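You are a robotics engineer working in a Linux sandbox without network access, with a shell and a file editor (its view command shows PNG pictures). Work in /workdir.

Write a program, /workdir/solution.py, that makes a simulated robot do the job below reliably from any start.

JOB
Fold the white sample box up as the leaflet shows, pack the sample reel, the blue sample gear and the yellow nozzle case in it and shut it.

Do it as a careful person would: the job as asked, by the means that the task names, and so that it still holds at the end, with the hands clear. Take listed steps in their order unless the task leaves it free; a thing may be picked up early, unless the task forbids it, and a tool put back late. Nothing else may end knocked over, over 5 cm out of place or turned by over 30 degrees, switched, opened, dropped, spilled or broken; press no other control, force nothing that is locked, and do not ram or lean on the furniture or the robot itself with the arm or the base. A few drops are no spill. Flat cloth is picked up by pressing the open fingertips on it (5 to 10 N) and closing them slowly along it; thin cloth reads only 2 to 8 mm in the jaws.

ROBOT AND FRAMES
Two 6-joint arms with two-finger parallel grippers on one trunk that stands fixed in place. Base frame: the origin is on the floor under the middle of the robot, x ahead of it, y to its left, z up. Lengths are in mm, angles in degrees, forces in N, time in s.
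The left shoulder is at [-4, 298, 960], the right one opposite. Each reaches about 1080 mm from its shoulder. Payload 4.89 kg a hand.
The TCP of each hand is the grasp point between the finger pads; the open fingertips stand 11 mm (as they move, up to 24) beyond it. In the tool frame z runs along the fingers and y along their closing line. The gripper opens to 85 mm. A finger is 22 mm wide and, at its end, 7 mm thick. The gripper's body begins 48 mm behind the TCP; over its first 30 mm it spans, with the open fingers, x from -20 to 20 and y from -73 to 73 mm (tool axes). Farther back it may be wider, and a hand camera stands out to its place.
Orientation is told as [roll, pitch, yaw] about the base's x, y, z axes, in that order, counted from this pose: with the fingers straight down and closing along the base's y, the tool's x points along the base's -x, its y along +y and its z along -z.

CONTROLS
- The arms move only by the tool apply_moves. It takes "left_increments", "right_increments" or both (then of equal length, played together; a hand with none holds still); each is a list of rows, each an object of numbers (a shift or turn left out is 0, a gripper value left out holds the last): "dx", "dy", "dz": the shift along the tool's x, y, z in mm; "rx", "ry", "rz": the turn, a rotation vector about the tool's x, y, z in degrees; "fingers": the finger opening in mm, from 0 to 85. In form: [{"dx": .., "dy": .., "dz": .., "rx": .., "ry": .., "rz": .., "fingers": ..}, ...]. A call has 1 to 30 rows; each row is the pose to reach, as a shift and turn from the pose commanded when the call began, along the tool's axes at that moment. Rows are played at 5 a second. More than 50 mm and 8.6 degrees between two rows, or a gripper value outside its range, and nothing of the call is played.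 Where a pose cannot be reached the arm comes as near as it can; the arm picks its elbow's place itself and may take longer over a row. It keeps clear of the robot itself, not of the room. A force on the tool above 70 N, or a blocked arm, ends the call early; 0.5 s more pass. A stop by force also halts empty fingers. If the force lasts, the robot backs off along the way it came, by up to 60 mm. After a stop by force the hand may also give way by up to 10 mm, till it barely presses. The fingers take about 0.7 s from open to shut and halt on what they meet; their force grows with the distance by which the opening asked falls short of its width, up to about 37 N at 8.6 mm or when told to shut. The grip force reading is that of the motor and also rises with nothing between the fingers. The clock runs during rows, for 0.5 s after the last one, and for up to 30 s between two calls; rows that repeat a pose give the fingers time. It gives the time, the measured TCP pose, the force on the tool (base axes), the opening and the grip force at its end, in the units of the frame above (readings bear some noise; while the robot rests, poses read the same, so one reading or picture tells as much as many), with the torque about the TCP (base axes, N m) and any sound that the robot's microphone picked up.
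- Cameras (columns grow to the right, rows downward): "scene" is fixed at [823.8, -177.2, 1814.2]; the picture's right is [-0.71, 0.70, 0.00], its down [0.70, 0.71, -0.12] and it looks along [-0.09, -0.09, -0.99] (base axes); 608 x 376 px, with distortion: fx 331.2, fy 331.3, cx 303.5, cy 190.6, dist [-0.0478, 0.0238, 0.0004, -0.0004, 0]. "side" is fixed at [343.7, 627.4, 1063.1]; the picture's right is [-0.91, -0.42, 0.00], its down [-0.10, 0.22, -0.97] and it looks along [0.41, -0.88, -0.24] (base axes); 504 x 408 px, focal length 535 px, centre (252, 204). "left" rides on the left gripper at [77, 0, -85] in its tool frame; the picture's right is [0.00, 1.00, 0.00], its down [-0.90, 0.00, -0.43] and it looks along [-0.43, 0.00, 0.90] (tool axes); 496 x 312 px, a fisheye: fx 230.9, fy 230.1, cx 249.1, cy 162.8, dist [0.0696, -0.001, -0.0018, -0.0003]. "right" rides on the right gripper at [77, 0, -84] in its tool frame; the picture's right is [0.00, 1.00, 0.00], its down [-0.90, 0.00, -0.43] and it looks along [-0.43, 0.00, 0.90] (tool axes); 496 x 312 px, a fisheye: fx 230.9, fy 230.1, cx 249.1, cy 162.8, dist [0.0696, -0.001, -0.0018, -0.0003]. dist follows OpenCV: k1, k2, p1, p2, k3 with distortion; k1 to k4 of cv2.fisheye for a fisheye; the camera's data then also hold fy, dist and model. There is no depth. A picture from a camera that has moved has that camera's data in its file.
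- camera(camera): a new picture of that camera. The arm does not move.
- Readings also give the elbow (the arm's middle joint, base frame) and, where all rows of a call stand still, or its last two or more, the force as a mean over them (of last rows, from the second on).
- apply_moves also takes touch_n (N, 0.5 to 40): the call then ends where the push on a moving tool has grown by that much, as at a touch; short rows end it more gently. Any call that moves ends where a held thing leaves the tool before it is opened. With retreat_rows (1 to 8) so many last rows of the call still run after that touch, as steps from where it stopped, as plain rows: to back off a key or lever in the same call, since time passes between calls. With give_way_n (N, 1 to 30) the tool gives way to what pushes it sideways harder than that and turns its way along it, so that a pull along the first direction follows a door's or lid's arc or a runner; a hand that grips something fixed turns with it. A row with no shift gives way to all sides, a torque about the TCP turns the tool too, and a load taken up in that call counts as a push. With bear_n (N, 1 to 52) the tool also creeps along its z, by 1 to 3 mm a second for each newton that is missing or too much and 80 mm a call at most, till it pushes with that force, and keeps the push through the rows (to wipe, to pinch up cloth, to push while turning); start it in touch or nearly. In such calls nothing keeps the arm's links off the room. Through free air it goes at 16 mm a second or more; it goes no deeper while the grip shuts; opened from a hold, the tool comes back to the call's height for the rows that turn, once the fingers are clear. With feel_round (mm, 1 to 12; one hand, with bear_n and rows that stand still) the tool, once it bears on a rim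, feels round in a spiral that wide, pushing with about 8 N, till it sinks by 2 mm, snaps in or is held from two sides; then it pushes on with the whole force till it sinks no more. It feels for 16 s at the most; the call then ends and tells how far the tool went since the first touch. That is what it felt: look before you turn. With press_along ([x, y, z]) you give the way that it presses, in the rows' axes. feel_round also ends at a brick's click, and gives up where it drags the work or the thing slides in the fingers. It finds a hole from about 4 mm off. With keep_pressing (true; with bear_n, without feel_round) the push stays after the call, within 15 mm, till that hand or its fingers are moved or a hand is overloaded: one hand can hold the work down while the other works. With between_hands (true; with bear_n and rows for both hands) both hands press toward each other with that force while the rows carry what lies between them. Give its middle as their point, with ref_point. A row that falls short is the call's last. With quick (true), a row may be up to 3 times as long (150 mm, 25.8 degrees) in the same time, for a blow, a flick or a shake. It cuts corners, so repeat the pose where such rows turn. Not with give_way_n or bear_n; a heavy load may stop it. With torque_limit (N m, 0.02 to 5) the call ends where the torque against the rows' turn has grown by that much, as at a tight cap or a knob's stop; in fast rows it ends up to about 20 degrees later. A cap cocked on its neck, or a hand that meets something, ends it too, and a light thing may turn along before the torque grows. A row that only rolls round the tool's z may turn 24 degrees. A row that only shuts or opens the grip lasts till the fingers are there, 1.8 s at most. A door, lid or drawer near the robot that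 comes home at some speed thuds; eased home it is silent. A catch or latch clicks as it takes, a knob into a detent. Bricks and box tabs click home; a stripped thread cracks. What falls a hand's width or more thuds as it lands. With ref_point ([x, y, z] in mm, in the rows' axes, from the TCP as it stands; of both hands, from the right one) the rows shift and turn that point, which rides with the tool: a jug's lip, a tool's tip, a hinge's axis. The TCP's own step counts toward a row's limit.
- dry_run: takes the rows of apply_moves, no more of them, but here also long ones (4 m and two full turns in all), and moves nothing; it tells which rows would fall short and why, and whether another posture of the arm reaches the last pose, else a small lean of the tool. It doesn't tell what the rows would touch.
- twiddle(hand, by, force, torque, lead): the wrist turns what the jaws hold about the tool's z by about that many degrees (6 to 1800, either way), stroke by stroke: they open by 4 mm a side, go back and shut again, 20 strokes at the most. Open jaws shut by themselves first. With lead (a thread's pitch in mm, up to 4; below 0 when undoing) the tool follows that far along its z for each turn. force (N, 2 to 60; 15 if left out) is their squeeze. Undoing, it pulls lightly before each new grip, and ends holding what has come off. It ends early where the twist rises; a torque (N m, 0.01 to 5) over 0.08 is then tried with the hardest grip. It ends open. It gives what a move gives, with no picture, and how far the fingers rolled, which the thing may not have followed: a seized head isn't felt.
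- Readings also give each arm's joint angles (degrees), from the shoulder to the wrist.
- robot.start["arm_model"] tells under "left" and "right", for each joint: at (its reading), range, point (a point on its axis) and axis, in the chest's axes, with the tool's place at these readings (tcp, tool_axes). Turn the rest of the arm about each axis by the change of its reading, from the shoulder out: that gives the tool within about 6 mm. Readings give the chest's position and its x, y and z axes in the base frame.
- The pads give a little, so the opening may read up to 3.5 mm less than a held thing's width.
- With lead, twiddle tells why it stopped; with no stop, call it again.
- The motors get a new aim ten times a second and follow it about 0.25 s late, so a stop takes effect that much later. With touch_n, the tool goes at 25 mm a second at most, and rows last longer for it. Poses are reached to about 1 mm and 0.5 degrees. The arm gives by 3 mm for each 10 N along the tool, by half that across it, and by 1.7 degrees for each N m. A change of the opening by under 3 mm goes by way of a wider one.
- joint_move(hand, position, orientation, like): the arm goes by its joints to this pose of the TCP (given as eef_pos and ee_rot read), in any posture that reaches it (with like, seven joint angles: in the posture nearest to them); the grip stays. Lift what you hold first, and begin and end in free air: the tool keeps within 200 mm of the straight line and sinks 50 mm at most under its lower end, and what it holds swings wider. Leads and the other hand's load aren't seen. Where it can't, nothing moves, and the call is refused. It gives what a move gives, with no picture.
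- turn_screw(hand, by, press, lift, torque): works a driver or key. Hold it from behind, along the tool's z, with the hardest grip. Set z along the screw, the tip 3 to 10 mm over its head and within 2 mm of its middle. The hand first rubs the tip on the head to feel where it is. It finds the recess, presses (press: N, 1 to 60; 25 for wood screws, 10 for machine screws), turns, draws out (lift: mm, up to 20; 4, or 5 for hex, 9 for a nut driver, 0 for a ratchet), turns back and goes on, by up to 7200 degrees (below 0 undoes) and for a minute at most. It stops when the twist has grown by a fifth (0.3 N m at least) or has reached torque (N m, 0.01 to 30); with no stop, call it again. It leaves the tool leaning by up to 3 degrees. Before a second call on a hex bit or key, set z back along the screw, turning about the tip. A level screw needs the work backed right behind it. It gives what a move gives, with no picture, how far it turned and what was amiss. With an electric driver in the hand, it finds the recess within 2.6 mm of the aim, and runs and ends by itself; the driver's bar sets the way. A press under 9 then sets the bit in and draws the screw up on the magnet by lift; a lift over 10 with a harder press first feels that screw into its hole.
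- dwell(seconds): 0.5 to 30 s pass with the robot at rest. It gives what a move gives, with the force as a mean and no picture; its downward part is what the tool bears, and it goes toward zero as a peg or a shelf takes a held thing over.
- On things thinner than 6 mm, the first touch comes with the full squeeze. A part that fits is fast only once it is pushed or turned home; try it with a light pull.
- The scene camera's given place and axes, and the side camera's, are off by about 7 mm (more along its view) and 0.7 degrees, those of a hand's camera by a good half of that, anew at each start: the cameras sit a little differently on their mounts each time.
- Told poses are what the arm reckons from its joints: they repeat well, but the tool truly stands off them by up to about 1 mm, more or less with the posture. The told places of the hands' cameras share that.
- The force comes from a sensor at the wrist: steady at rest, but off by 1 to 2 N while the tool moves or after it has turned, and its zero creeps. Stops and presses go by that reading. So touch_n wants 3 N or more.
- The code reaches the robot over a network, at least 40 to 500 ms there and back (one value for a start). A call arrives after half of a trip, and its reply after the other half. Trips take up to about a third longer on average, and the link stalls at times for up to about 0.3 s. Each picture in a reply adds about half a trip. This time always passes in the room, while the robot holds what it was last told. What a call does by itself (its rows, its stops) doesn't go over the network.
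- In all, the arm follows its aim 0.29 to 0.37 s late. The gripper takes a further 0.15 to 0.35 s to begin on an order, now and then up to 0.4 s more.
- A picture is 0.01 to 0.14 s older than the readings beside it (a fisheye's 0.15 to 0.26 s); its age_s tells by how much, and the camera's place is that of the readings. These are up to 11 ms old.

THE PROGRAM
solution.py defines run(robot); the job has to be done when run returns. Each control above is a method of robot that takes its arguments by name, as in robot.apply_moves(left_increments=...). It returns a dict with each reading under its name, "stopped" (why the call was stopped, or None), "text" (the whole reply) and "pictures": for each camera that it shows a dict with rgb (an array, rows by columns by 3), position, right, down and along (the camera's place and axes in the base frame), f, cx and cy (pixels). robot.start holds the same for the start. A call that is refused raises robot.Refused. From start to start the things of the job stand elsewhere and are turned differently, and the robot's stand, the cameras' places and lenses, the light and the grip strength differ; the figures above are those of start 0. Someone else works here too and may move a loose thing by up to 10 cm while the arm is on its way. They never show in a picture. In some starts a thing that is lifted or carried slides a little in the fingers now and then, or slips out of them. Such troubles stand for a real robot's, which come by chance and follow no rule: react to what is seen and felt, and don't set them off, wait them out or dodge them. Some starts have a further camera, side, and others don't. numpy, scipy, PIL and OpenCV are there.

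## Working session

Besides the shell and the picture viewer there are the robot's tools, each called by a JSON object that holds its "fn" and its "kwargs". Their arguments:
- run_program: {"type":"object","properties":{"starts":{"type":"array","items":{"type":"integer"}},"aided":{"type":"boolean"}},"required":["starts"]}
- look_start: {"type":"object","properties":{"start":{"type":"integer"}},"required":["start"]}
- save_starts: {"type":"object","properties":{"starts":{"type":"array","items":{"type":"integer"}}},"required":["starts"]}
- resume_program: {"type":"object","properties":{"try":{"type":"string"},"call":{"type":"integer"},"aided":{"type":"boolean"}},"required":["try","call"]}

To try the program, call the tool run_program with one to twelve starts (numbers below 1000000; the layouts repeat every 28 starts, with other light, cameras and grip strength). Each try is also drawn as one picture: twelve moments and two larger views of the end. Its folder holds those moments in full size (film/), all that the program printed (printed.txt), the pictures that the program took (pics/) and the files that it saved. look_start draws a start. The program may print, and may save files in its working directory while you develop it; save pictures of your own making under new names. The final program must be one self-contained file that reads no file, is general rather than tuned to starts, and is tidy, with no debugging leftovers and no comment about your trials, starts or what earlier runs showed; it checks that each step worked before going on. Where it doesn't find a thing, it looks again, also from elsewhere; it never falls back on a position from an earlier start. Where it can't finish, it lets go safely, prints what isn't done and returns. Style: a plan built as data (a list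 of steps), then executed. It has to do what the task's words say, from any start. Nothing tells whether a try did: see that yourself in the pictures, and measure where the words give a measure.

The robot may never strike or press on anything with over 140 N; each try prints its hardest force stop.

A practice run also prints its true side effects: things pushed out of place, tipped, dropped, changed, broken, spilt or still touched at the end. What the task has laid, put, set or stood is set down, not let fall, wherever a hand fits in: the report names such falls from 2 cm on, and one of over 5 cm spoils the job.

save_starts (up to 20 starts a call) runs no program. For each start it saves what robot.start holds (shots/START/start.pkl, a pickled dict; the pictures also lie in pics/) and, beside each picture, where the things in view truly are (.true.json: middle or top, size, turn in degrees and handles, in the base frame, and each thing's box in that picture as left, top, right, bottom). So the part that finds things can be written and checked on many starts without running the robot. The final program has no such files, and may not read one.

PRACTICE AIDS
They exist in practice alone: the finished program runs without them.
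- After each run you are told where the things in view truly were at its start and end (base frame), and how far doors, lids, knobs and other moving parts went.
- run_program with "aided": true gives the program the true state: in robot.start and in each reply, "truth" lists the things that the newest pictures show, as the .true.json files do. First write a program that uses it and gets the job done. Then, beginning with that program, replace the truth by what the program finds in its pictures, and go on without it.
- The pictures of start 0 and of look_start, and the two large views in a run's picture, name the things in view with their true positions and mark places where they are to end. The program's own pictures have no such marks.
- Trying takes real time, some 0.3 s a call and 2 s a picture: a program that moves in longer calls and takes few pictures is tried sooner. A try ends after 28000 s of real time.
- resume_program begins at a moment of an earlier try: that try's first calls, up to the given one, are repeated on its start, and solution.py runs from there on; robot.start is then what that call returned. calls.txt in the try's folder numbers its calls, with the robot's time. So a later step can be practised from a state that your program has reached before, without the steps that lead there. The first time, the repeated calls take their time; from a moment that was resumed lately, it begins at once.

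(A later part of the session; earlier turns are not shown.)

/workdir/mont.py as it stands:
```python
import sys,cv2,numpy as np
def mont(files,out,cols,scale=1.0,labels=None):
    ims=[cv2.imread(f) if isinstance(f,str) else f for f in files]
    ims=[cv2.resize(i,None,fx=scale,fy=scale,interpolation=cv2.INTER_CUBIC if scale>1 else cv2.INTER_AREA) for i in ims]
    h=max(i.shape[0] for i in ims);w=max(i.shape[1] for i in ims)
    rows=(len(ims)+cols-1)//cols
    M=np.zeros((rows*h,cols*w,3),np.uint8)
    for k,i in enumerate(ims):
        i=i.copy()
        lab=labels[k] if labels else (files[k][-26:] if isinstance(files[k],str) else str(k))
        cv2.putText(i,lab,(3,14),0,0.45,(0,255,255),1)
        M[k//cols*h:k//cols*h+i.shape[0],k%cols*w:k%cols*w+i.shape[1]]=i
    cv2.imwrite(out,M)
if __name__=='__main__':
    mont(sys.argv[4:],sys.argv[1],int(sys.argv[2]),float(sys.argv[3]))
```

View /workdir/v/a.png

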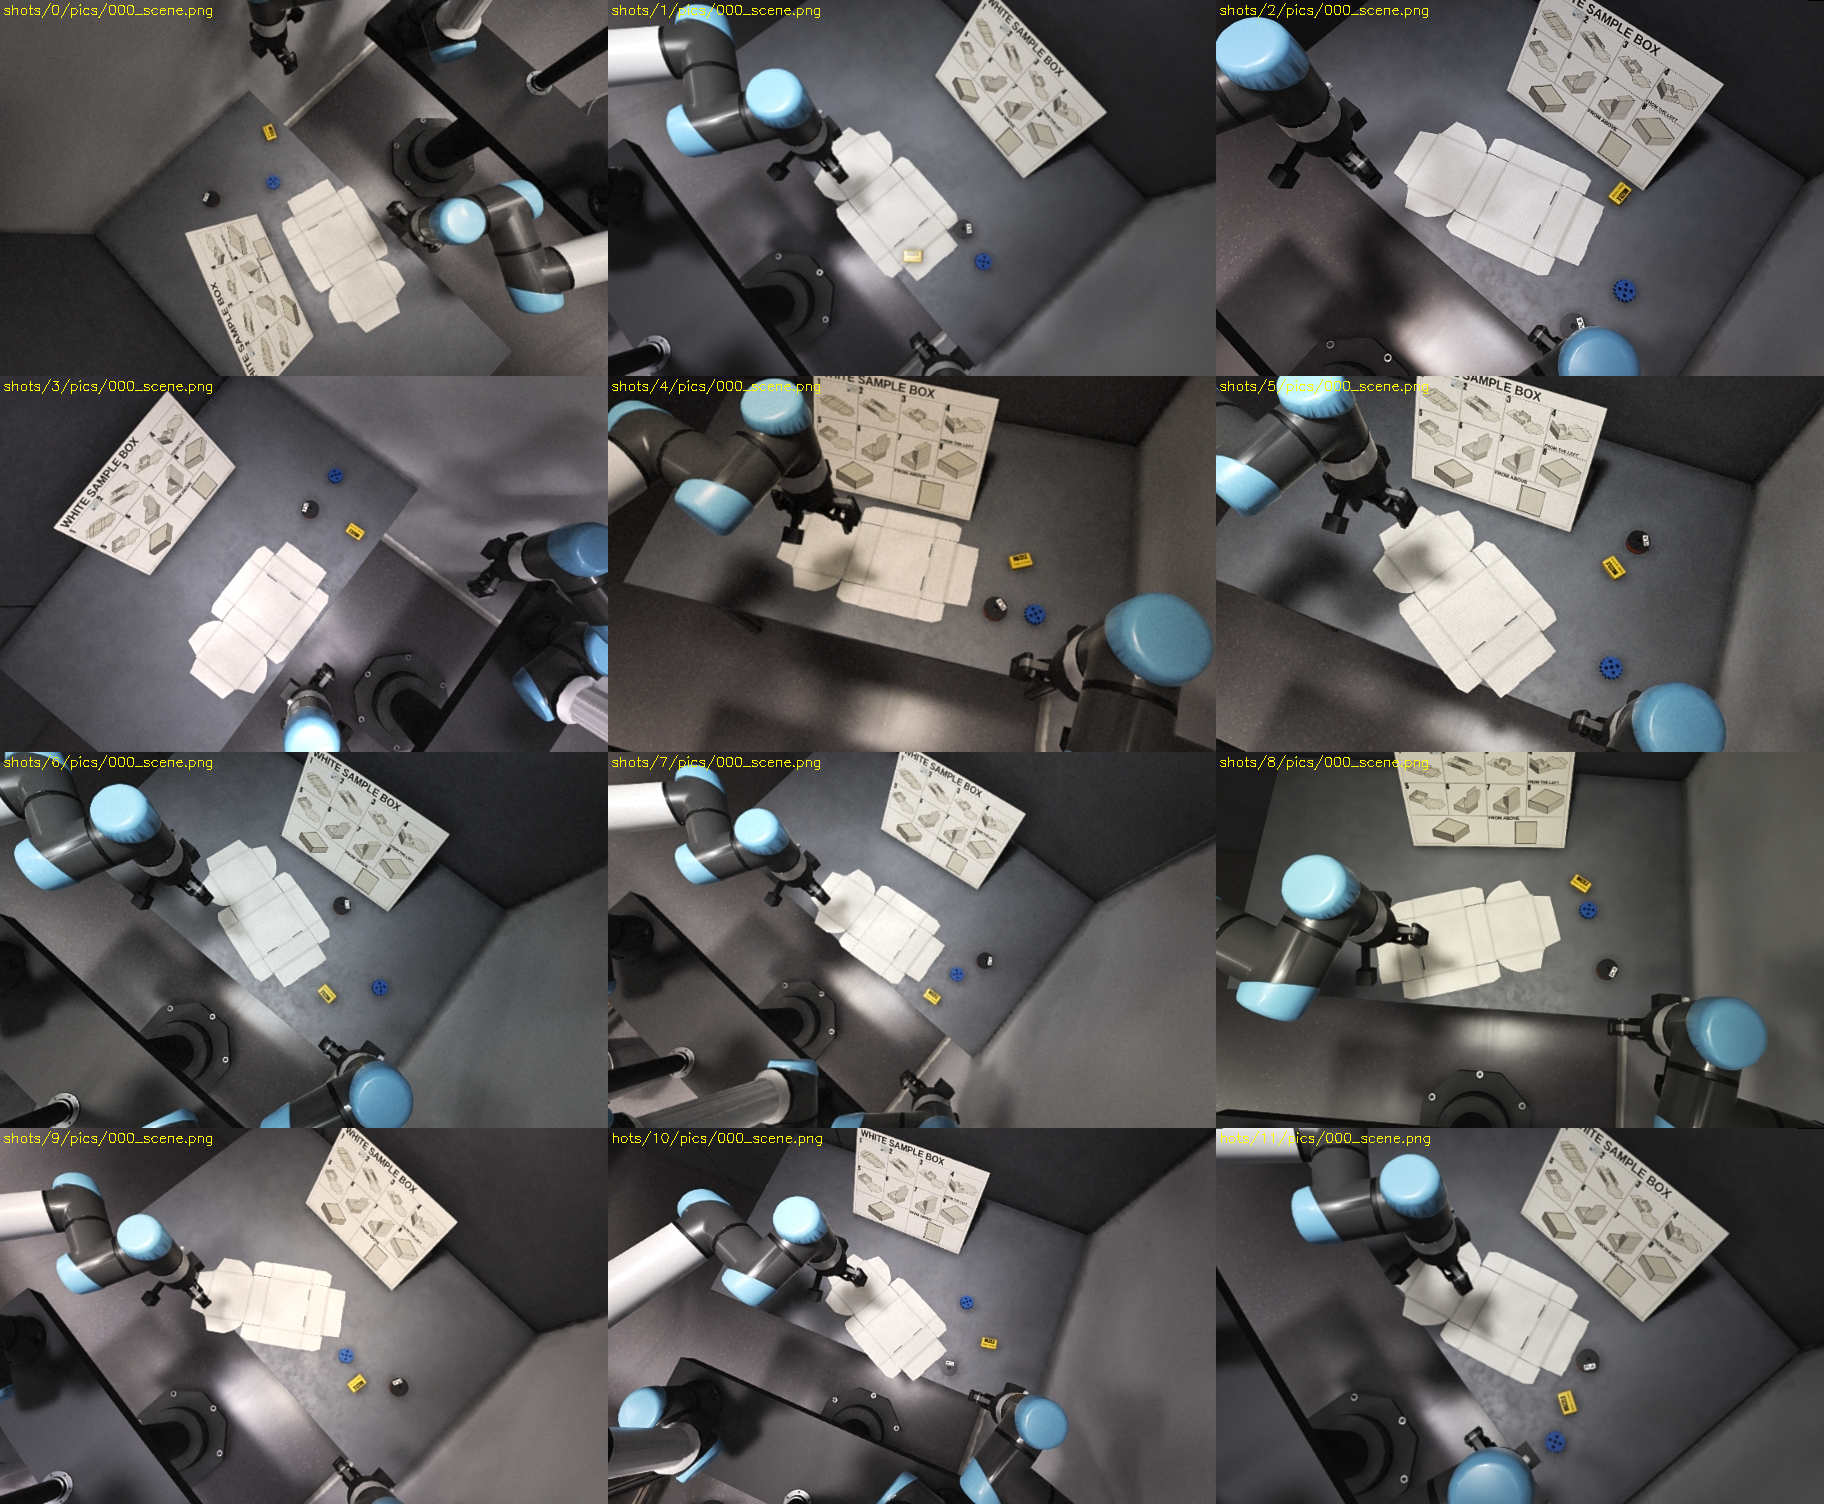

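View /workdir/v/b.png

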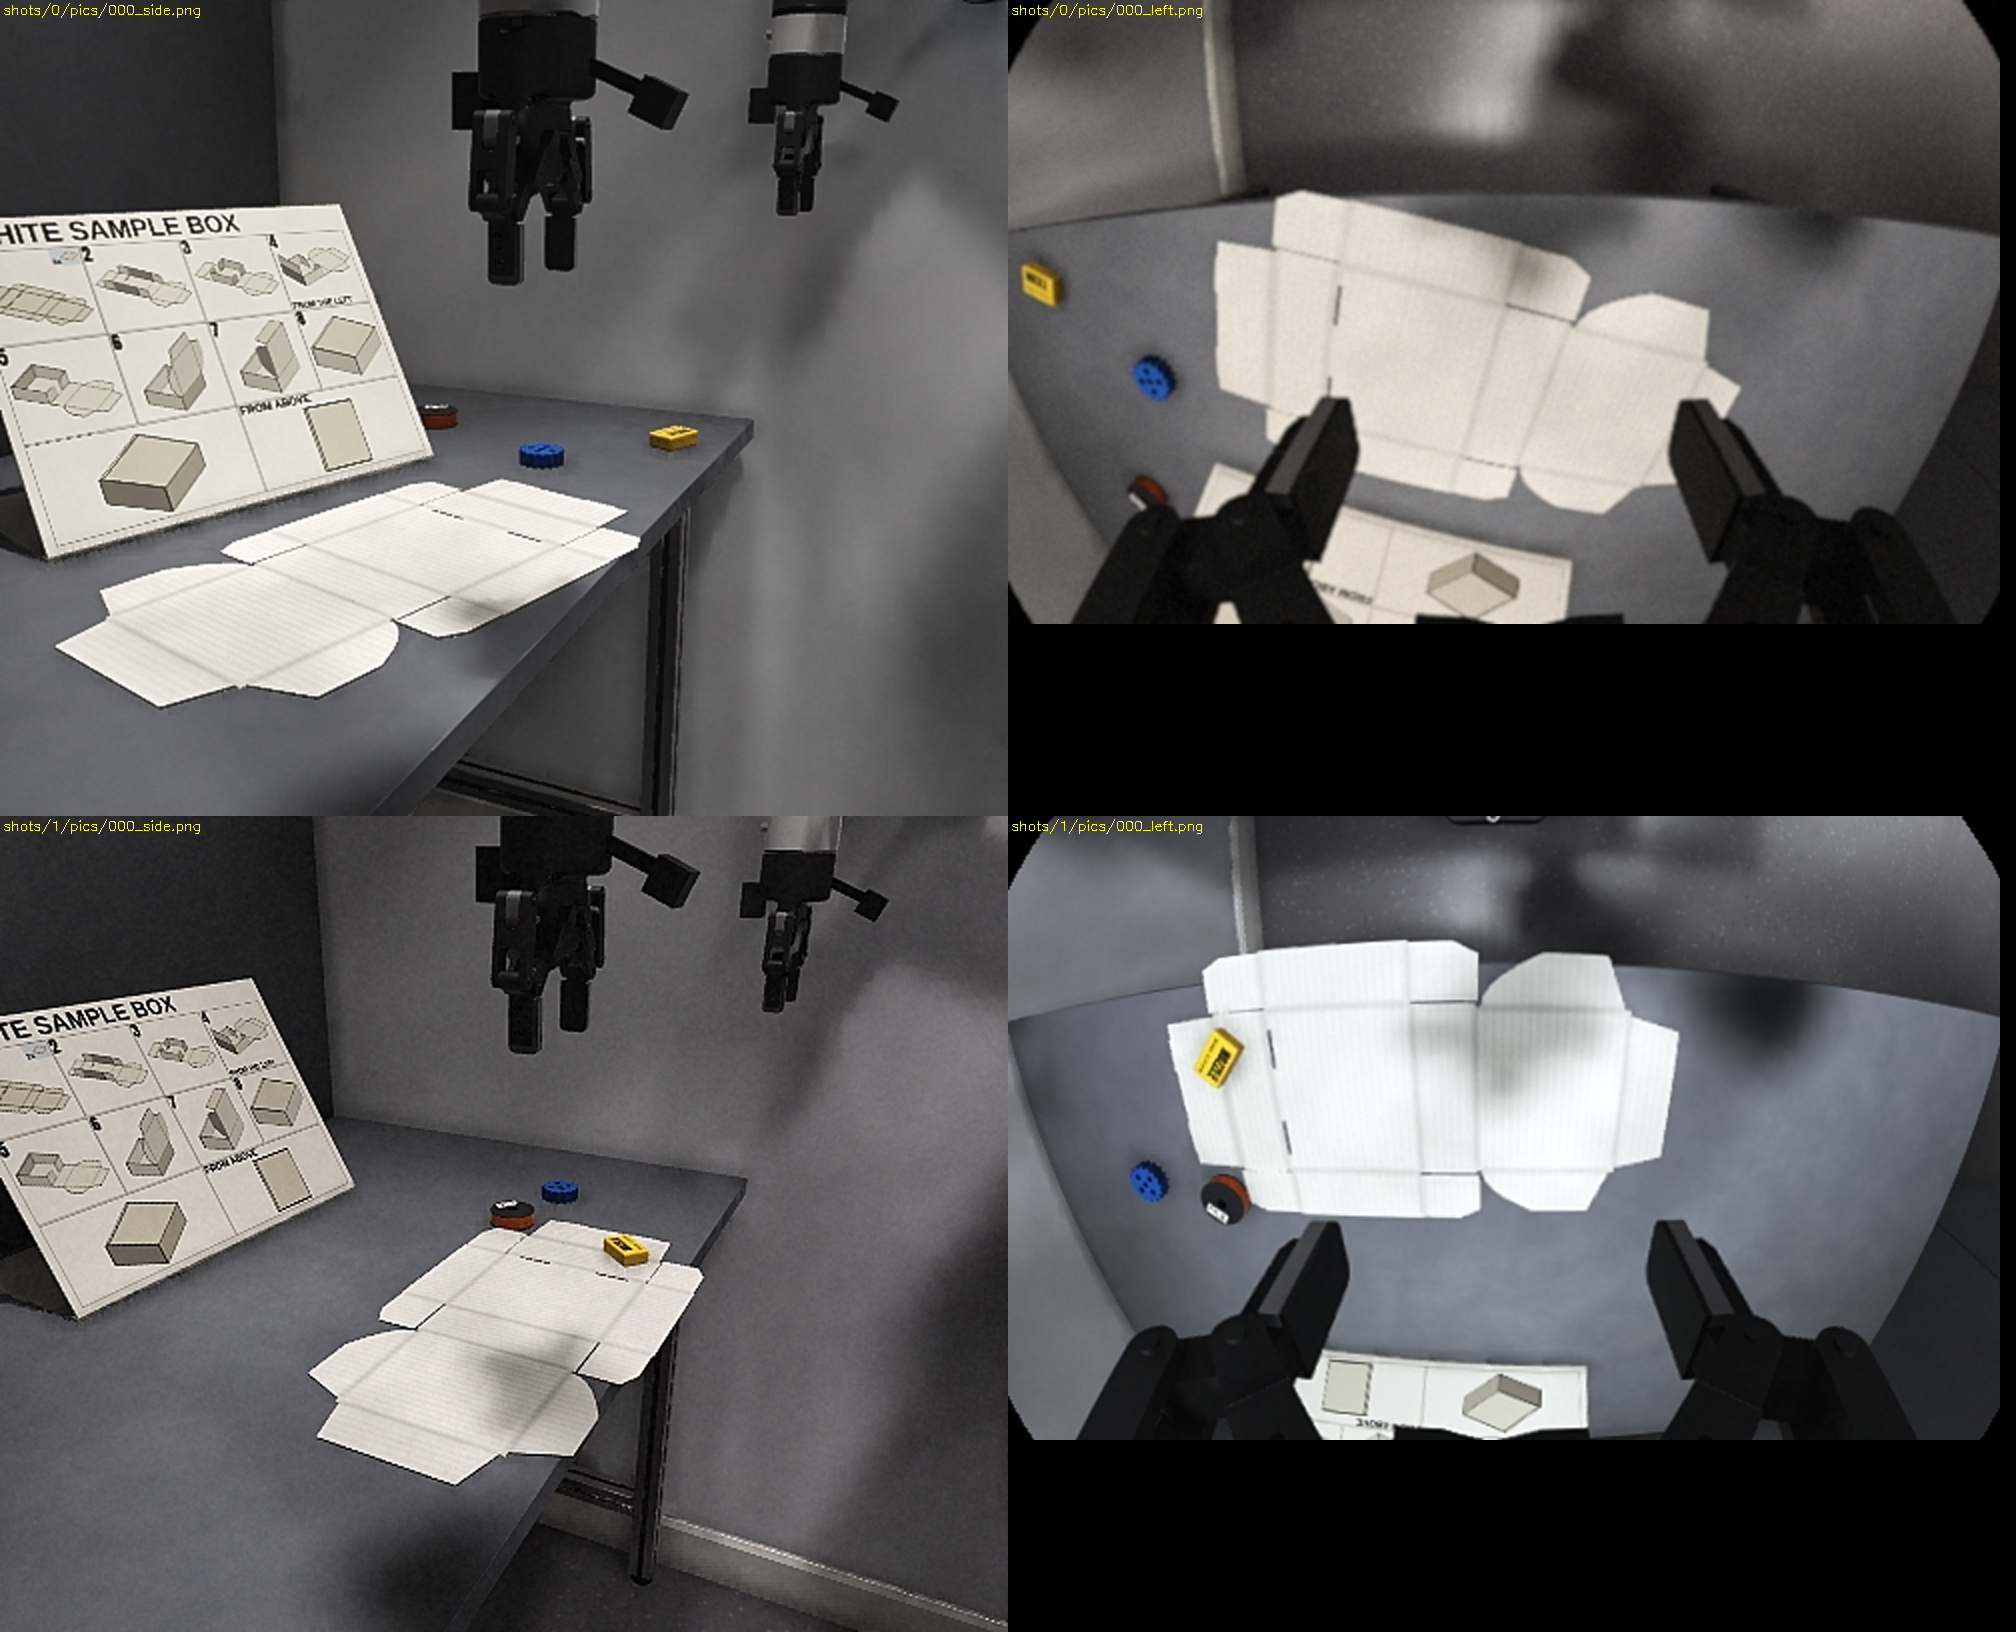

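```bash
cd /workdir; python3 - <<'E'
import json,pickle,numpy as np,collections
acc=collections.defaultdict(lambda: collections.defaultdict(list))
for i in range(28):
    s=pickle.load(open(f'shots/{i}/start.pkl','rb'))
    T={}
    for c in s['pictures']:
        for t in json.load(open(f'shots/{i}/pics/000_{c}.true.json'))['things']: T[t['name']]=t
    b=T['white sample box']; c=np.array(b['centre'])
    d=np.array(T['white sample box lid']['centre'])-c
    a=np.arctan2(d[1],d[0])-np.pi/2
    R=np.array([[np.cos(a),-np.sin(a),0],[np.sin(a),np.cos(a),0],[0,0,1]])
    for n,t in T.items():
        if 'pivot' in t:
            acc[n]['centre'].append(R.T@(np.array(t['centre'])-c))
            acc[n]['pivot'].append(R.T@(np.array(t['pivot'])-c))
            acc[n]['axis'].append(R.T@(np.array(t['axis'])))
            acc[n]['now'].append([t['now']]); acc[n]['so'].append(t['shut_open'])
            if 'handles' in t: acc[n]['h'].append(R.T@(np.array(t['handles'][0])-c))
    print(i,s['left_eef_pos'],s['left_ee_rot'],s['right_eef_pos'],s['right_ee_rot'],s['pictures']['scene']['position'],s['pictures']['scene']['f'],s['pictures']['side']['position'],s['pictures']['left']['f'])
for n in acc: print(n[17:],{k:np.round(np.mean(v,0),1).tolist() for k,v in acc[n].items()},np.std(acc[n]['pivot'],0).round(1))
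E
```

```text
0 [625.6, -25.9, 993.8] [0.0, 0.0, 0.0] [553.0, -569.4, 1011.2] [0.0, 0.0, 0.0] [ 823.8 -177.2 1814.2] 331.2 [ 343.7  627.4 1063.1] 230.9
1 [560.1, 17.2, 1041.3] [0.0, 0.0, 0.1] [470.7, -439.3, 1010.0] [0.0, 0.0, 0.1] [ 554.4 -267.5 1749.7] 355.2 [ 312.7  608.  1151.8] 230.9
2 [559.3, 30.0, 1056.6] [0.0, 0.0, 0.0] [550.3, -425.7, 983.3] [0.1, -0.1, 0.2] [ 505.  -366.  1709.6] 445.6 [ 406.1  606.2 1134.3] 230.9
3 [557.6, 58.5, 1038.5] [0.0, 0.0, 0.0] [412.3, -380.0, 1057.2] [0.1, 0.0, -0.1] [ 673.5  -84.4 1814.7] 359.6 [ 510.8  697.8 1254.1] 230.9
4 [641.7, 83.8, 1012.7] [0.1, 0.0, 0.1] [444.1, -341.1, 1058.5] [0.0, 0.0, 0.0] [ 322.6 -171.  1664.6] 419.7 [  72.4  943.5 1102.7] 230.9
5 [620.0, 98.1, 1041.2] [0.0, 0.0, 0.0] [412.4, -379.5, 1026.5] [0.1, -0.2, -0.1] [ 332.  -265.3 1728.5] 464.6 [ 387.2  754.5 1057.9] 230.9
6 [560.1, 26.0, 1063.3] [0.0, 0.1, 0.1] [490.1, -462.7, 1038.7] [-0.1, 0.0, -0.1] [ 509.  -320.  1734.5] 340.2 [  89.   478.9 1134.2] 230.9
7 [560.1, -24.0, 1004.5] [-0.1, 0.0, 0.1] [383.7, -572.2, 1015.1] [-0.1, 0.0, 0.1] [ 515.3 -408.  1764.4] 300.7 [ 407.4  535.9 1260.4] 230.9
8 [552.8, 93.6, 1050.5] [0.0, -0.1, -0.2] [422.5, -368.3, 1056.5] [0.0, -0.1, 0.0] [ 412.3 -139.8 1763.2] 394.0 [ 394.2  703.7 1250. ] 230.9
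9 [552.0, 99.7, 995.4] [-0.1, -0.1, 0.1] [540.4, -486.6, 1018.4] [0.1, 0.0, 0.1] [ 566.1 -286.6 1808.5] 345.6 [ 262.4  657.9 1086.1] 230.9
10 [554.9, 78.3, 1058.3] [0.0, 0.0, 0.0] [406.3, -386.4, 1021.6] [0.0, 0.0, 0.0] [ 397.3 -185.7 1780.5] 307.6 [ 235.8  697.4 1218.8] 230.9
11 [607.2, -8.2, 1008.5] [0.0, 0.0, 0.0] [482.8, -355.2, 1071.3] [0.0, 0.0, 0.0] [ 524.4 -328.5 1761.3] 433.7 [ 166.5  590.6 1202.3] 230.9
12 [558.1, 49.9, 1042.5] [0.0, 0.0, 0.0] [441.5, -345.4, 1017.6] [0.0, 0.1, 0.0] [ 195.2 -318.9 2096. ] 465.1 [ -83.2 1397.9 1333.5] 230.9
13 [555.4, 72.1, 1034.0] [0.0, 0.0, 0.0] [420.3, -371.4, 1079.1] [0.0, -0.2, -0.1] [ 449.1 -199.4 1787.3] 380.7 [ 268.8  710.4 1097. ] 230.9
14 [554.4, 82.2, 1050.2] [0.0, 0.0, 0.0] [432.2, -356.5, 1059.8] [0.0, -0.1, -0.1] [ 536.7 -217.3 1752.6] 352.6 [ 632.4  725.6 1204.2] 230.9
15 [550.3, 107.1, 1016.0] [0.0, 0.0, 0.1] [406.4, -386.6, 1007.2] [0.0, 0.0, 0.0] [ 557.2  -35.3 1776.5] 430.8 [ 649.6  701.5 1202.2] 230.9
16 [540.7, 147.4, 1006.0] [0.0, 0.0, 0.1] [444.6, -341.4, 1006.1] [0.0, 0.1, -0.1] [ 479.  -121.8 1764.2] 316.1 [ 272.9  730.9 1241.9] 230.9
17 [558.7, 43.3, 1078.0] [0.0, 0.0, 0.0] [597.2, -536.6, 990.6] [0.0, 0.0, -0.1] [ 588.1 -209.8 1810.9] 424.7 [ 431.9  676.4 1117.5] 230.9
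18 [560.2, -17.2, 1071.0] [0.0, 0.0, 0.1] [365.8, -425.1, 991.0] [0.0, -0.1, 0.0] [ 295.  -373.1 1752.2] 467.0 [ 186.1  674.4 1165.9] 230.9
19 [607.0, 141.8, 1004.9] [0.0, 0.0, 0.0] [444.7, -341.0, 1032.1] [0.1, -0.1, 0.0] [ 481.7  -88.9 1782.7] 391.6 [  54.5  598.  1249.8] 230.9
20 [641.0, 87.7, 987.0] [0.0, 0.0, 0.1] [440.4, -404.7, 1028.0] [-0.1, 0.0, 0.1] [ 570.4 -172.1 1750.8] 416.2 [ 240.9  857.6 1282.4] 230.9
21 [552.2, 94.7, 1051.7] [0.0, 0.0, 0.0] [523.6, -387.3, 1065.9] [-0.1, 0.0, 0.1] [ 388.7 -175.1 1773.4] 463.4 [ 265.4  676.  1150.6] 230.9
22 [592.9, 96.3, 987.4] [0.0, 0.0, 0.0] [600.5, -385.1, 1021.6] [-0.1, -0.1, 0.1] [ 414.  -345.4 1715.8] 360.7 [ 270.   642.1 1248.3] 230.9
23 [559.1, 40.3, 1049.3] [0.0, 0.0, 0.0] [500.8, -476.2, 1074.8] [0.0, 0.0, 0.0] [ 327.1 -303.7 1731.6] 323.1 [  56.1  486.9 1222.4] 230.9
24 [556.6, 65.4, 1022.3] [0.0, 0.0, 0.1] [569.0, -489.3, 993.4] [-0.1, 0.0, 0.1] [ 575.2  -11.2 1779.6] 451.9 [ -44.4  746.9 1290.7] 230.9
25 [560.4, 0.8, 1020.5] [0.0, 0.0, 0.1] [443.6, -458.7, 1060.5] [0.0, 0.0, 0.0] [ 326.1 -238.3 1767.4] 409.0 [  -8.2  517.  1204.7] 230.9
26 [538.7, 156.1, 1003.4] [0.0, -0.1, 0.0] [669.4, -430.8, 987.8] [0.0, 0.0, 0.0] [ 439.7 -330.  1722.4] 393.0 [ 330.8 1113.  1240.1] 230.9
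27 [641.4, 85.5, 974.2] [0.0, 0.0, 0.0] [491.2, -435.3, 989.4] [-0.1, -0.1, 0.1] [ 445.4 -297.6 1739.1] 402.0 [ 414.   712.7 1078.2] 230.9
left back ear {'centre': [-107.1, 95.4, 0.0], 'pivot': [-107.9, 67.2, 0.0], 'axis': [1.0, 0.0, 0.0], 'now': [0.0], 'so': [90.0, 0.0], 'h': [-96.5, 117.2, 0.0]} [0.3 0.5 0. ]
left side {'centre': [-107.6, -0.1, 0.0], 'pivot': [-81.0, -0.0, 0.0], 'axis': [-0.0, 1.0, 0.0], 'now': [0.0], 'so': [90.0, 0.0]} [0.3 0.5 0. ]
left lid wing {'centre': [-97.9, 192.1, 0.0], 'pivot': [-77.6, 189.1, 0.0], 'axis': [-0.0, 1.0, 0.0], 'now': [0.0], 'so': [90.0, 0.0], 'h': [-115.5, 205.1, 0.0]} [0.4 0.5 0. ]
back wall {'centre': [-0.0, 96.2, 0.0], 'pivot': [0.1, 69.5, 0.0], 'axis': [1.0, 0.0, 0.0], 'now': [0.0], 'so': [90.0, 0.0]} [0.3 0.4 0. ]
left front ear {'centre': [-107.2, -96.6, 0.0], 'pivot': [-107.9, -67.2, 0.0], 'axis': [-1.0, -0.0, 0.0], 'now': [0.0], 'so': [90.0, 0.0], 'h': [-96.5, -119.3, 0.0]} [0.4 0.4 0. ]
lid {'centre': [0.0, 188.7, 0.0], 'pivot': [0.1, 122.5, 0.0], 'axis': [1.0, 0.0, 0.0], 'now': [0.0], 'so': [90.0, 0.0]} [0.3 0.4 0. ]
front wall {'centre': [-0.0, -96.2, 0.0], 'pivot': [0.1, -69.6, 0.0], 'axis': [-1.0, -0.0, 0.0], 'now': [0.0], 'so': [90.0, 0.0]} [0.3 0.4 0. ]
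wall top {'centre': [0.1, -125.1, 0.0], 'pivot': [0.1, -122.7, 0.0], 'axis': [-1.0, -0.0, 0.0], 'now': [0.0], 'so': [90.0, 0.0]} [0.6 0.3 0. ]
inner wall {'centre': [0.1, -153.9, 0.0], 'pivot': [-0.0, -127.6, 0.0], 'axis': [-1.0, -0.0, 0.0], 'now': [0.0], 'so': [90.0, 0.0], 'h': [0.1, -172.0, 0.0]} [0.6 0.4 0. ]
right back ear {'centre': [107.3, 95.5, 0.0], 'pivot': [108.1, 67.1, 0.0], 'axis': [1.0, 0.0, 0.0], 'now': [0.0], 'so': [90.0, 0.0], 'h': [103.1, 117.4, 0.0]} [0.3 0.3 0. ]
right side {'centre': [107.6, -0.0, 0.0], 'pivot': [81.0, 0.1, 0.0], 'axis': [0.0, -1.0, 0.0], 'now': [0.0], 'so': [90.0, 0.0]} [0.4 0.4 0. ]
lid flap {'centre': [-0.1, 277.0, 0.0], 'pivot': [-0.0, 254.6, 0.0], 'axis': [1.0, 0.0, 0.0], 'now': [0.0], 'so': [90.0, 0.0], 'h': [-0.1, 292.6, 0.0]} [0.4 0.5 0. ]
right lid wing {'centre': [97.8, 192.3, 0.0], 'pivot': [77.4, 189.1, 0.0], 'axis': [0.0, -1.0, 0.0], 'now': [0.0], 'so': [90.0, 0.0], 'h': [115.5, 205.2, 0.0]} [0.3 0.4 0. ]
right front ear {'centre': [107.5, -96.5, 0.0], 'pivot': [108.1, -67.2, 0.0], 'axis': [-1.0, -0.0, 0.0], 'now': [0.0], 'so': [90.0, 0.0], 'h': [103.1, -119.2, 0.0]} [0.4 0.6 0. ]
```

```bash
cd /workdir; cat > lib0.py <<'E'
import numpy as np, pickle, cv2
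from scipy.spatial.transform import Rotation as Rot
R0=np.diag([-1.,1,-1])
def Rx(a): return Rot.from_euler('x',a,degrees=True).as_matrix()
def Ry(a): return Rot.from_euler('y',a,degrees=True).as_matrix()
def Rz(a): return Rot.from_euler('z',a,degrees=True).as_matrix()
def rpy2R(r): return Rot.from_euler('xyz',r,degrees=True).as_matrix()@R0
def R2rpy(R): return Rot.from_matrix(R@R0).as_euler('xyz',degrees=True)
class Rig:
    def __init__(s,robot):
        s.r=robot; s.last=robot.start; s.cmd={}
        for h in('left','right'): s.sync(h)
    def sync(s,h): s.cmd[h]=(np.array(s.last[h+'_eef_pos'],float),rpy2R(s.last[h+'_ee_rot']))
    def go(s,h,p,R=None,w=None,step=45,**kw):
        p0,Ra=s.cmd[h]; R=Ra if R is None else R; p=np.array(p,float)
        rv=Rot.from_matrix(Ra.T@R).as_rotvec(degrees=True); d=Ra.T@(p-p0)
        n=int(max(1,np.ceil(np.linalg.norm(d)/step),np.ceil(np.linalg.norm(rv)/8)))
        rows=[dict(zip(('dx','dy','dz','rx','ry','rz'),map(float,np.r_[d,rv]*(i+1)/n))) for i in range(n)]
        if w is not None: rows[0]['fingers']=w
        s.last=s.r.apply_moves(**{h+'_increments':rows},**kw)
        s.cmd[h]=(p,R)
        print(s.last['text'],list(s.last.keys()),list(s.last['pictures']))
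        if s.last['stopped']: s.sync(h)
        return s.last
E
cat > solution.py <<'E'
import sys,os
sys.path.insert(0,'/workdir')
from lib0 import *
def run(robot):
    print(os.getcwd())
    g=Rig(robot)
    print(robot.start.get('truth'))
    g.go('left',[800,-40,950],Ry(-30)@R0)
    robot.camera(camera='left')
    g.go('left',[900,-40,960],Ry(-30)@Rz(-10)@R0)
    robot.camera(camera='left')
    g.go('left',[930,-140,930],Ry(-30)@Rz(-10)@R0)
    robot.camera(camera='left')
    g.go('left',[960,20,930],Ry(-30)@Rz(-10)@R0)
    robot.camera(camera='left')
    g.go('left',[760,60,880],Ry(25)@R0)
    robot.camera(camera='left')
    g.go('left',[740,-60,880],Ry(25)@R0)
    robot.camera(camera='left')
    g.go('left',[740,-200,860],Ry(25)@R0)
    print(robot.camera(camera='left')['text'])
E
```

```text
(no output)
```

{"fn": "run_program", "kwargs": {"starts": [0], "aided": true}}

```text
start 0: the program ran to its end; ended at 14 s after 14 calls; force stops 0; side effects: none; picture: runs/003_start0/film.png
truly, at the start (base frame, mm): white sample box middle [754.0, -116.0, 741.0], turned -15.0 degrees; sample reel middle [952.0, -486.0, 749.0], turned 25.0 degrees; white sample box inside top [754.0, -115.0, 742.0], turned -15.0 degrees; blue sample gear middle [769.0, -385.0, 748.0], turned 1.0 degrees; yellow nozzle case middle [662.0, -515.0, 748.0], turned 68.0 degrees; white sample box left back ear middle [675.0, 4.0, 741.0], turned to 0.0 degrees (shut 90.0, open 0.0); white sample box left side middle [650.0, -88.0, 741.0], turned to -0.0 degrees (shut 90.0, open 0.0); white sample box left lid wing middle [709.0, 95.0, 741.0], turned to 0.0 degrees (shut 90.0, open 0.0); white sample box back wall middle [779.0, -23.0, 741.0], turned to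 -0.0 degrees (shut 90.0, open 0.0); white sample box left front ear middle [625.0, -182.0, 741.0], turned to -0.0 degrees (shut 90.0, open 0.0); white sample box lid middle [803.0, 66.0, 741.0], turned to 0.0 degrees (shut 90.0, open 0.0); white sample box front wall middle [729.0, -209.0, 741.0], turned to -0.0 degrees (shut 90.0, open 0.0); white sample box wall top middle [722.0, -237.0, 741.0], turned to -0.0 degrees (shut 90.0, open 0.0); white sample box inner wall middle [714.0, -265.0, 741.0], turned to -0.0 degrees (shut 90.0, open 0.0); white sample box right back ear middle [882.0, -52.0, 741.0], turned to 0.0 degrees (shut 90.0, open 0.0); white sample box right side middle [858.0, -144.0, 741.0], turned to -0.0 degrees (shut 90.0, open 0.0)
truly, at the end (base frame, mm): white sample box middle [754.0, -116.0, 741.0], turned -15.0 degrees; sample reel middle [952.0, -486.0, 749.0], turned 25.0 degrees; white sample box inside top [754.0, -115.0, 742.0], turned -15.0 degrees; blue sample gear middle [769.0, -385.0, 748.0], turned 1.0 degrees; yellow nozzle case middle [662.0, -515.0, 748.0], turned 68.0 degrees; white sample box back wall middle [779.0, -23.0, 741.0], turned to -0.0 degrees (shut 90.0, open 0.0); white sample box left back ear middle [675.0, 4.0, 741.0], turned to 0.0 degrees (shut 90.0, open 0.0); white sample box left side middle [650.0, -88.0, 741.0], turned to -0.0 degrees (shut 90.0, open 0.0); white sample box lid middle [803.0, 66.0, 741.0], turned to 0.0 degrees (shut 90.0, open 0.0); white sample box left lid wing middle [709.0, 95.0, 741.0], turned to 0.0 degrees (shut 90.0, open 0.0); white sample box right back ear middle [882.0, -52.0, 741.0], turned to 0.0 degrees (shut 90.0, open 0.0); white sample box right side middle [858.0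, -144.0, 741.0], turned to -0.0 degrees (shut 90.0, open 0.0); white sample box front wall middle [729.0, -209.0, 741.0], turned to -0.0 degrees (shut 90.0, open 0.0); white sample box left front ear middle [625.0, -182.0, 741.0], turned to -0.0 degrees (shut 90.0, open 0.0); white sample box wall top middle [722.0, -237.0, 741.0], turned to -0.0 degrees (shut 90.0, open 0.0); white sample box right lid wing middle [898.0, 44.0, 741.0], turned to 0.0 degrees (shut 90.0, open 0.0)
truly, parts that move: white sample box left back ear turns from 90 (shut) to 0 (open) degrees: 0 at the start, 0 to 0 on the way, 0 at the end; white sample box left side turns from 90 (shut) to 0 (open) degrees: -0 at the start, -0 to -0 on the way, -0 at the end; white sample box left lid wing turns from 90 (shut) to 0 (open) degrees: 0 at the start, 0 to 0 on the way, 0 at the end; white sample box back wall turns from 90 (shut) to 0 (open) degrees: -0 at the start, -0 to -0 on the way, -0 at the end; white sample box left front ear turns from 90 (shut) to 0 (open) degrees: -0 at the start, -0 to -0 on the way, -0 at the end; white sample box lid turns from 90 (shut) to 0 (open) degrees: 0 at the start, 0 to 0 on the way, 0 at the end; white sample box front wall turns from 90 (shut) to 0 (open) degrees: -0 at the start, -0 to -0 on the way, -0 at the end; white sample box wall top turns from 90 (shut) to 0 (open) degrees: -0 at the start, -0 to -0 on the way, -0 at the end
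tures'] []
time: 11.6
left_eef_pos: [727.5, -22.6, 890.9]
left_ee_rot: [-0.1, 24.9, -0.2]
left_force: [-0.1, 0.8, -0.9]
left_moment: [-0.08, -0.01, 0.01]
left_width: 85.3
left_grasp_force: 0.0
left_joint angles: [21.2, 68.4, 0.0, 16.8, 61.7, 81.2, 19.2]
left_elbow: [426.0, 270.2, 1117.1]
right_eef_pos: [552.7, -569.9, 1011.0]
right_ee_rot: [0.0, 0.0, 0.0]
right_force: [-0.2, 0.0, -0.4]
right_moment: [0.01, -0.02, 0.0]
right_width: 85.3
right_grasp_force: 0.1
right_joint angles: [-32.0, 3.7, 0.0, 105.8, 109.6, 90.0, -32.0]
right_elbow: [86.9, -429.1, 1384.0]
left joints allow a turn about the tool's z of: [190.0, -150.0]
chest position: [0.1, -0.2, 960.1]
chest axes: [[1.0, -0.0001, -0.0001], [0.0001, 1.0, 0.0001], [0.0001, -0.0001, 1.0]] ['stopped', 'text', 'time', 'left_eef_pos', 'left_ee_rot', 'left_force', 'left_moment', 'left_width', 'left_grasp_force', 'left_joint angles', 'left_elbow', 'right_eef_pos', 'right_ee_rot', 'right_force', 'right_moment', 'right_width', 'right_grasp_force', 'right_joint angles', 'right_elbow', "left joints allow a turn about the tool's z of", 'chest position', 'chest axes', 'truth', 'pictures'] []
time: 13.2
left_eef_pos: [727.5, -44.8, 887.3]
left_ee_rot: [-0.3, 24.7, -0.2]
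left_force: [-0.4, 0.3, -0.9]
left_moment: [-0.01, -0.04, -0.02]
left_width: 85.3
left_grasp_force: 0.1
left_joint angles: [22.5, 76.3, 0.0, 1.2, 54.5, 80.6, 20.5]
left_elbow: [439.0, 255.0, 1060.9]
left hand out of reach, approached as far as the arm can: row 1 (row 1: joint 3 at its end (1 is at the shoulder); short by 12.0 mm and 0.0 degrees)
right_eef_pos: [552.9, -569.7, 1010.9]
right_ee_rot: [0.0, 0.0, 0.0]
right_force: [-0.4, -0.3, 0.0]
right_moment: [0.03, -0.02, 0.0]
right_width: 85.3
right_grasp_force: 0.0
right_joint angles: [-32.0, 3.8, 0.0, 105.8, 109.6, 90.0, -32.0]
right_elbow: [86.9, -429.1, 1384.0]
left joints allow a turn about the tool's z of: [190.0, -150.0]
chest position: [0.0, -0.2, 960.1]
chest axes: [[1.0, -0.0001, -0.0001], [0.0001, 1.0, 0.0001], [0.0001, -0.0001, 1.0]] ['stopped', 'text', 'time', 'left_eef_pos', 'left_ee_rot', 'left_force', 'left_moment', 'left_width', 'left_grasp_force', 'left_joint angles', 'left_elbow', 'left hand out of reach, approached as far as the arm can', 'right_eef_pos', 'right_ee_rot', 'right_force', 'right_moment', 'right_width', 'right_grasp_force', 'right_joint angles', 'right_elbow', "left joints allow a turn about the tool's z of", 'chest position', 'chest axes', 'truth', 'pictures'] []
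taken
```

```bash
cd /workdir; ls runs/003_start0 runs/003_start0/*/; cat runs/003_start0/calls.txt | cut -c1-200; head -c 1500 runs/003_start0/printed.txt; grep -E "left_eef_pos|reach," runs/003_start0/printed.txt | cut -c1-200 | grep -v stopped
```

```text
runs/003_start0:
calls.txt
film
film.png
pics
printed.txt
solution.py

runs/003_start0/film/:
00_0s.png
01_0s.png
02_5s.png
03_5s.png
04_5s.png
05_5s.png
06_12s.png
07_12s.png
08_12s.png
09_12s.png
10_14s.png
11_14s.png

runs/003_start0/pics/:
000_left.json
000_left.png
000_right.json
000_right.png
000_scene.json
000_scene.png
000_side.json
000_side.png
002_left.json
002_left.png
004_left.json
004_left.png
007_left.json
007_left.png
009_left.json
009_left.png
011_left.json
011_left.png
014_left.json
014_left.png
016_left.json
016_left.png
1 1.8 s apply_moves
2 2.0 s camera
3 3.6 s apply_moves
4 3.8 s camera
5 5.2 s apply_moves
6 5.4 s camera
7 7.3 s apply_moves
8 7.5 s camera
9 9.8 s apply_moves
10 10.0 s camera
11 11.6 s apply_moves
12 11.9 s camera
13 13.2 s apply_moves
14 13.4 s camera
/workdir/runs/003_start0
[{'name': 'white sample box', 'centre': [754.0, -116.0, 741.0], 'size': [162.0, 139.0, 2.0], 'yaw': -15.0, 'tilt': 0, 'foot_top_z': [740.0, 742.0]}, {'name': 'sample reel', 'centre': [952.0, -486.0, 749.0], 'size': [54.0, 54.0, 18.0], 'yaw': 25.0, 'tilt': 0, 'foot_top_z': [740.0, 758.0]}, {'name': 'white sample box inside', 'top': [754.0, -115.0, 742.0], 'size': [136.0, 106.0], 'yaw': -15.0}, {'name': 'blue sample gear', 'centre': [769.0, -385.0, 748.0], 'size': [48.0, 48.0, 16.0], 'yaw': 1.0, 'tilt': 0, 'foot_top_z': [740.0, 756.0]}, {'name': 'yellow nozzle case', 'centre': [662.0, -515.0, 748.0], 'size': [50.0, 32.0, 17.0], 'yaw': 68.0, 'tilt': 0, 'foot_top_z': [740.0, 757.0]}, {'name': 'white sample box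 left back ear', 'centre': [675.0, 4.0, 741.0], 'handles': [[691.0, 22.0, 741.0]], 'moves': 'turns', 'axis': [0.97, -0.26, 0.0], 'pivot': [667.0, -23.0, 741.0], 'now': 0.0, 'shut_open': [90.0, 0.0]}, {'name': 'white sample box left side', 'centre': [650.0, -88.0, 741.0], 'moves': 'turns', 'axis': [0.26, 0.97, 0.0], 'pivot': [676.0, -95.0, 741.0], 'now': -0.0, 'shut_open': [90.0, 0.0]}, {'name': 'white sample box left lid wing', 'centre': [709.0, 95.0, 741.0], 'handles': [[696.0, 112.0, 741.0]], 'moves': 'turns', 'axis': [0.26, 0.97, 0.0], 'pivot': [728.0, 86.0, 741.0], 'now': 0.0, 'shut_open': [90.0, 0.0]}, {'name': 'white sample box back wall', 'centre': [779.0, -23.0, 741.0], 'moves': 'turns', 'axis': [0.97, -0.26, 0.0], 'pivot': [772.0, -49.0, 741left_eef_pos: [799.6, -39.6, 950.5]
left_eef_pos: [899.1, -40.1, 960.2]
left_eef_pos: [917.9, -102.2, 939.8]
left hand out of reach, approached as far as the arm can: row 2 (row 2: joint 3 at its end (1 is at the shoulder); short by 5.0 mm and 0.0 degrees)
left_eef_pos: [947.8, 58.4, 941.5]
left_eef_pos: [747.9, 97.7, 891.1]
left_eef_pos: [727.5, -22.6, 890.9]
left_eef_pos: [727.5, -44.8, 887.3]
left hand out of reach, approached as far as the arm can: row 1 (row 1: joint 3 at its end (1 is at the shoulder); short by 12.0 mm and 0.0 degrees)
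```

```bash
cd /workdir; cat > camlib.py <<'E'
import numpy as np, cv2, json
def load(fn):
    d=json.load(open(fn[:-4]+'.json')); d={k:(np.array(v) if isinstance(v,list) else v) for k,v in d.items()}
    d['rgb']=cv2.imread(fn)[:,:,::-1].copy(); return d
def project(c,P):
    P=np.asarray(P,float)-c['position']
    x,y,z=P@c['right'],P@c['down'],P@c['along']
    k=c.get('dist'); fy=c.get('fy',c['f'])
    if c.get('model')=='fisheye':
        r=np.hypot(x,y)+1e-9; t=np.arctan2(r,z); t2=t*t
        s=t*(1+t2*(k[0]+t2*(k[1]+t2*(k[2]+t2*k[3]))))/r; u,v=x*s,y*s
    else:
        z=np.maximum(z,1e-3); u,v=x/z,y/z
        if k is not None:
            r2=u*u+v*v; s=1+r2*(k[0]+r2*(k[1]+r2*k[4]))
            u,v=u*s+2*k[2]*u*v+k[3]*(r2+2*u*u),v*s+k[2]*(r2+2*v*v)+2*k[3]*u*v
    return np.stack([c['f']*u+c['cx'],fy*v+c['cy']],-1)
def ortho(c,o,ex,ey,w,h,s=1.0):
    U,V=np.meshgrid(np.arange(int(w*s))/s,np.arange(int(h*s))/s)
    P=np.array(o)+U[...,None]*np.array(ex)+V[...,None]*np.array(ey)
    m=project(c,P).astype(np.float32)
    return cv2.remap(c['rgb'],m[...,0],m[...,1],cv2.INTER_CUBIC)
E
python3 mont.py v/a.png 2 1.8 runs/003_start0/pics/{002,004,007,009}_left.png
```

```text
(no output)
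```

View /workdir/v/a.png

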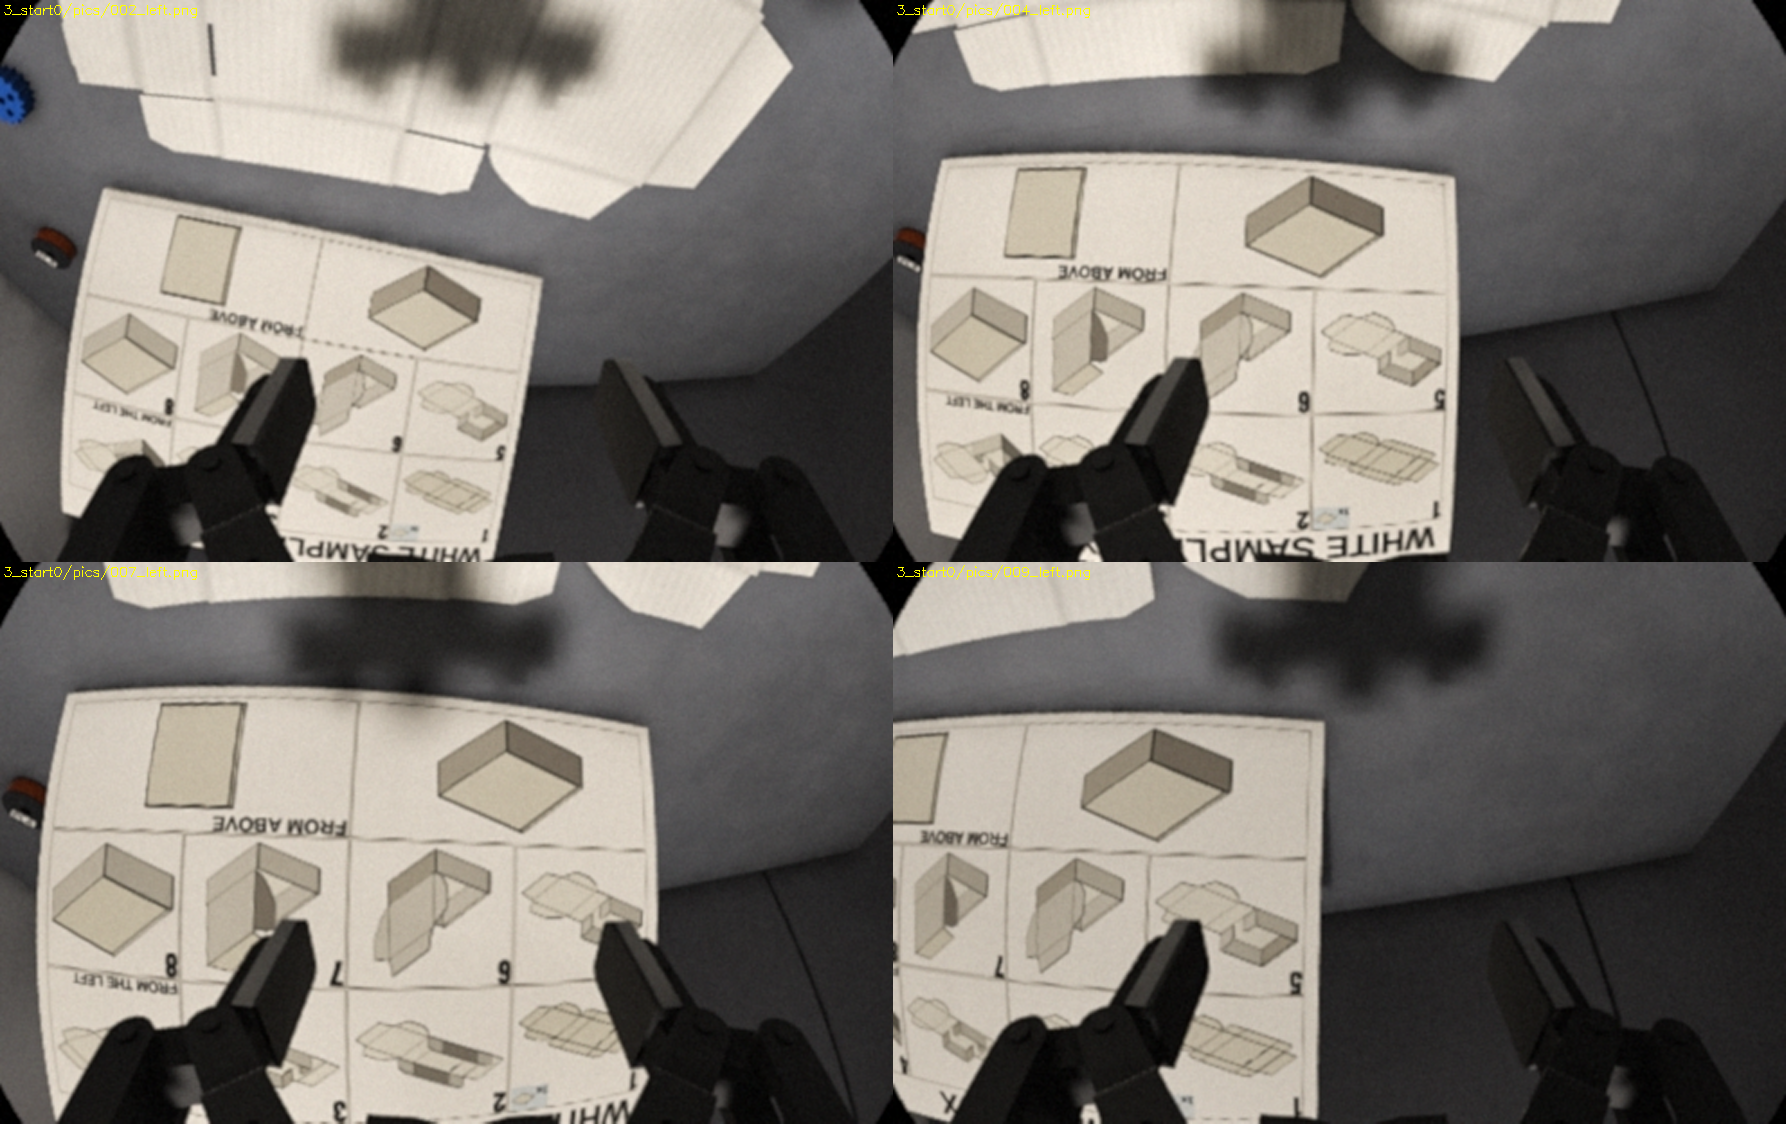

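```bash
cd /workdir; python3 - <<'E'
from camlib import *
from mont import mont
ims=[]
for i in range(28):
    c=load(f'shots/{i}/pics/000_scene.png')
    im=ortho(c,[1400,700,740],[0,-1,0],[-1,0,0],1400,1100,0.22)[:,:,::-1].copy()
    im=np.clip(255*(im/255.)**0.7,0,255).astype(np.uint8)
    for x in range(400,1400,200): cv2.line(im,(0,int((1400-x)*.22)),(8,int((1400-x)*.22)),(0,255,0)); cv2.putText(im,str(x),(9,int((1400-x)*.22)+3),0,.3,(0,255,0))
    for x in range(400,1400,200): cv2.circle(im,(154,int((1400-x)*.22)),1,(0,0,255),-1)
    ims.append(im)
mont(ims,'v/a.png',6)
c=load('runs/003_start0/pics/014_left.png')
a=np.radians(-15.1);ex=np.array([np.cos(a),np.sin(a),0]);ey=np.array([-np.sin(a),np.cos(a),0])
o=np.array([754,-116,741.5])
ims=[]
for f in ['runs/003_start0/pics/016_left.png','shots/1/pics/000_left.png']:
    if 'shots' in f:
        a=np.radians(-1);ex=np.array([np.cos(a),np.sin(a),0]);ey=np.array([-np.sin(a),np.cos(a),0]);o=np.array([617,-129,741.5])
    ims.append(ortho(load(f),o-200*ey-150*ex,ey,ex,520,300,2)[:,:,::-1].copy())
mont(ims,'v/b.png',1)
E
```

```text
(no output)
```

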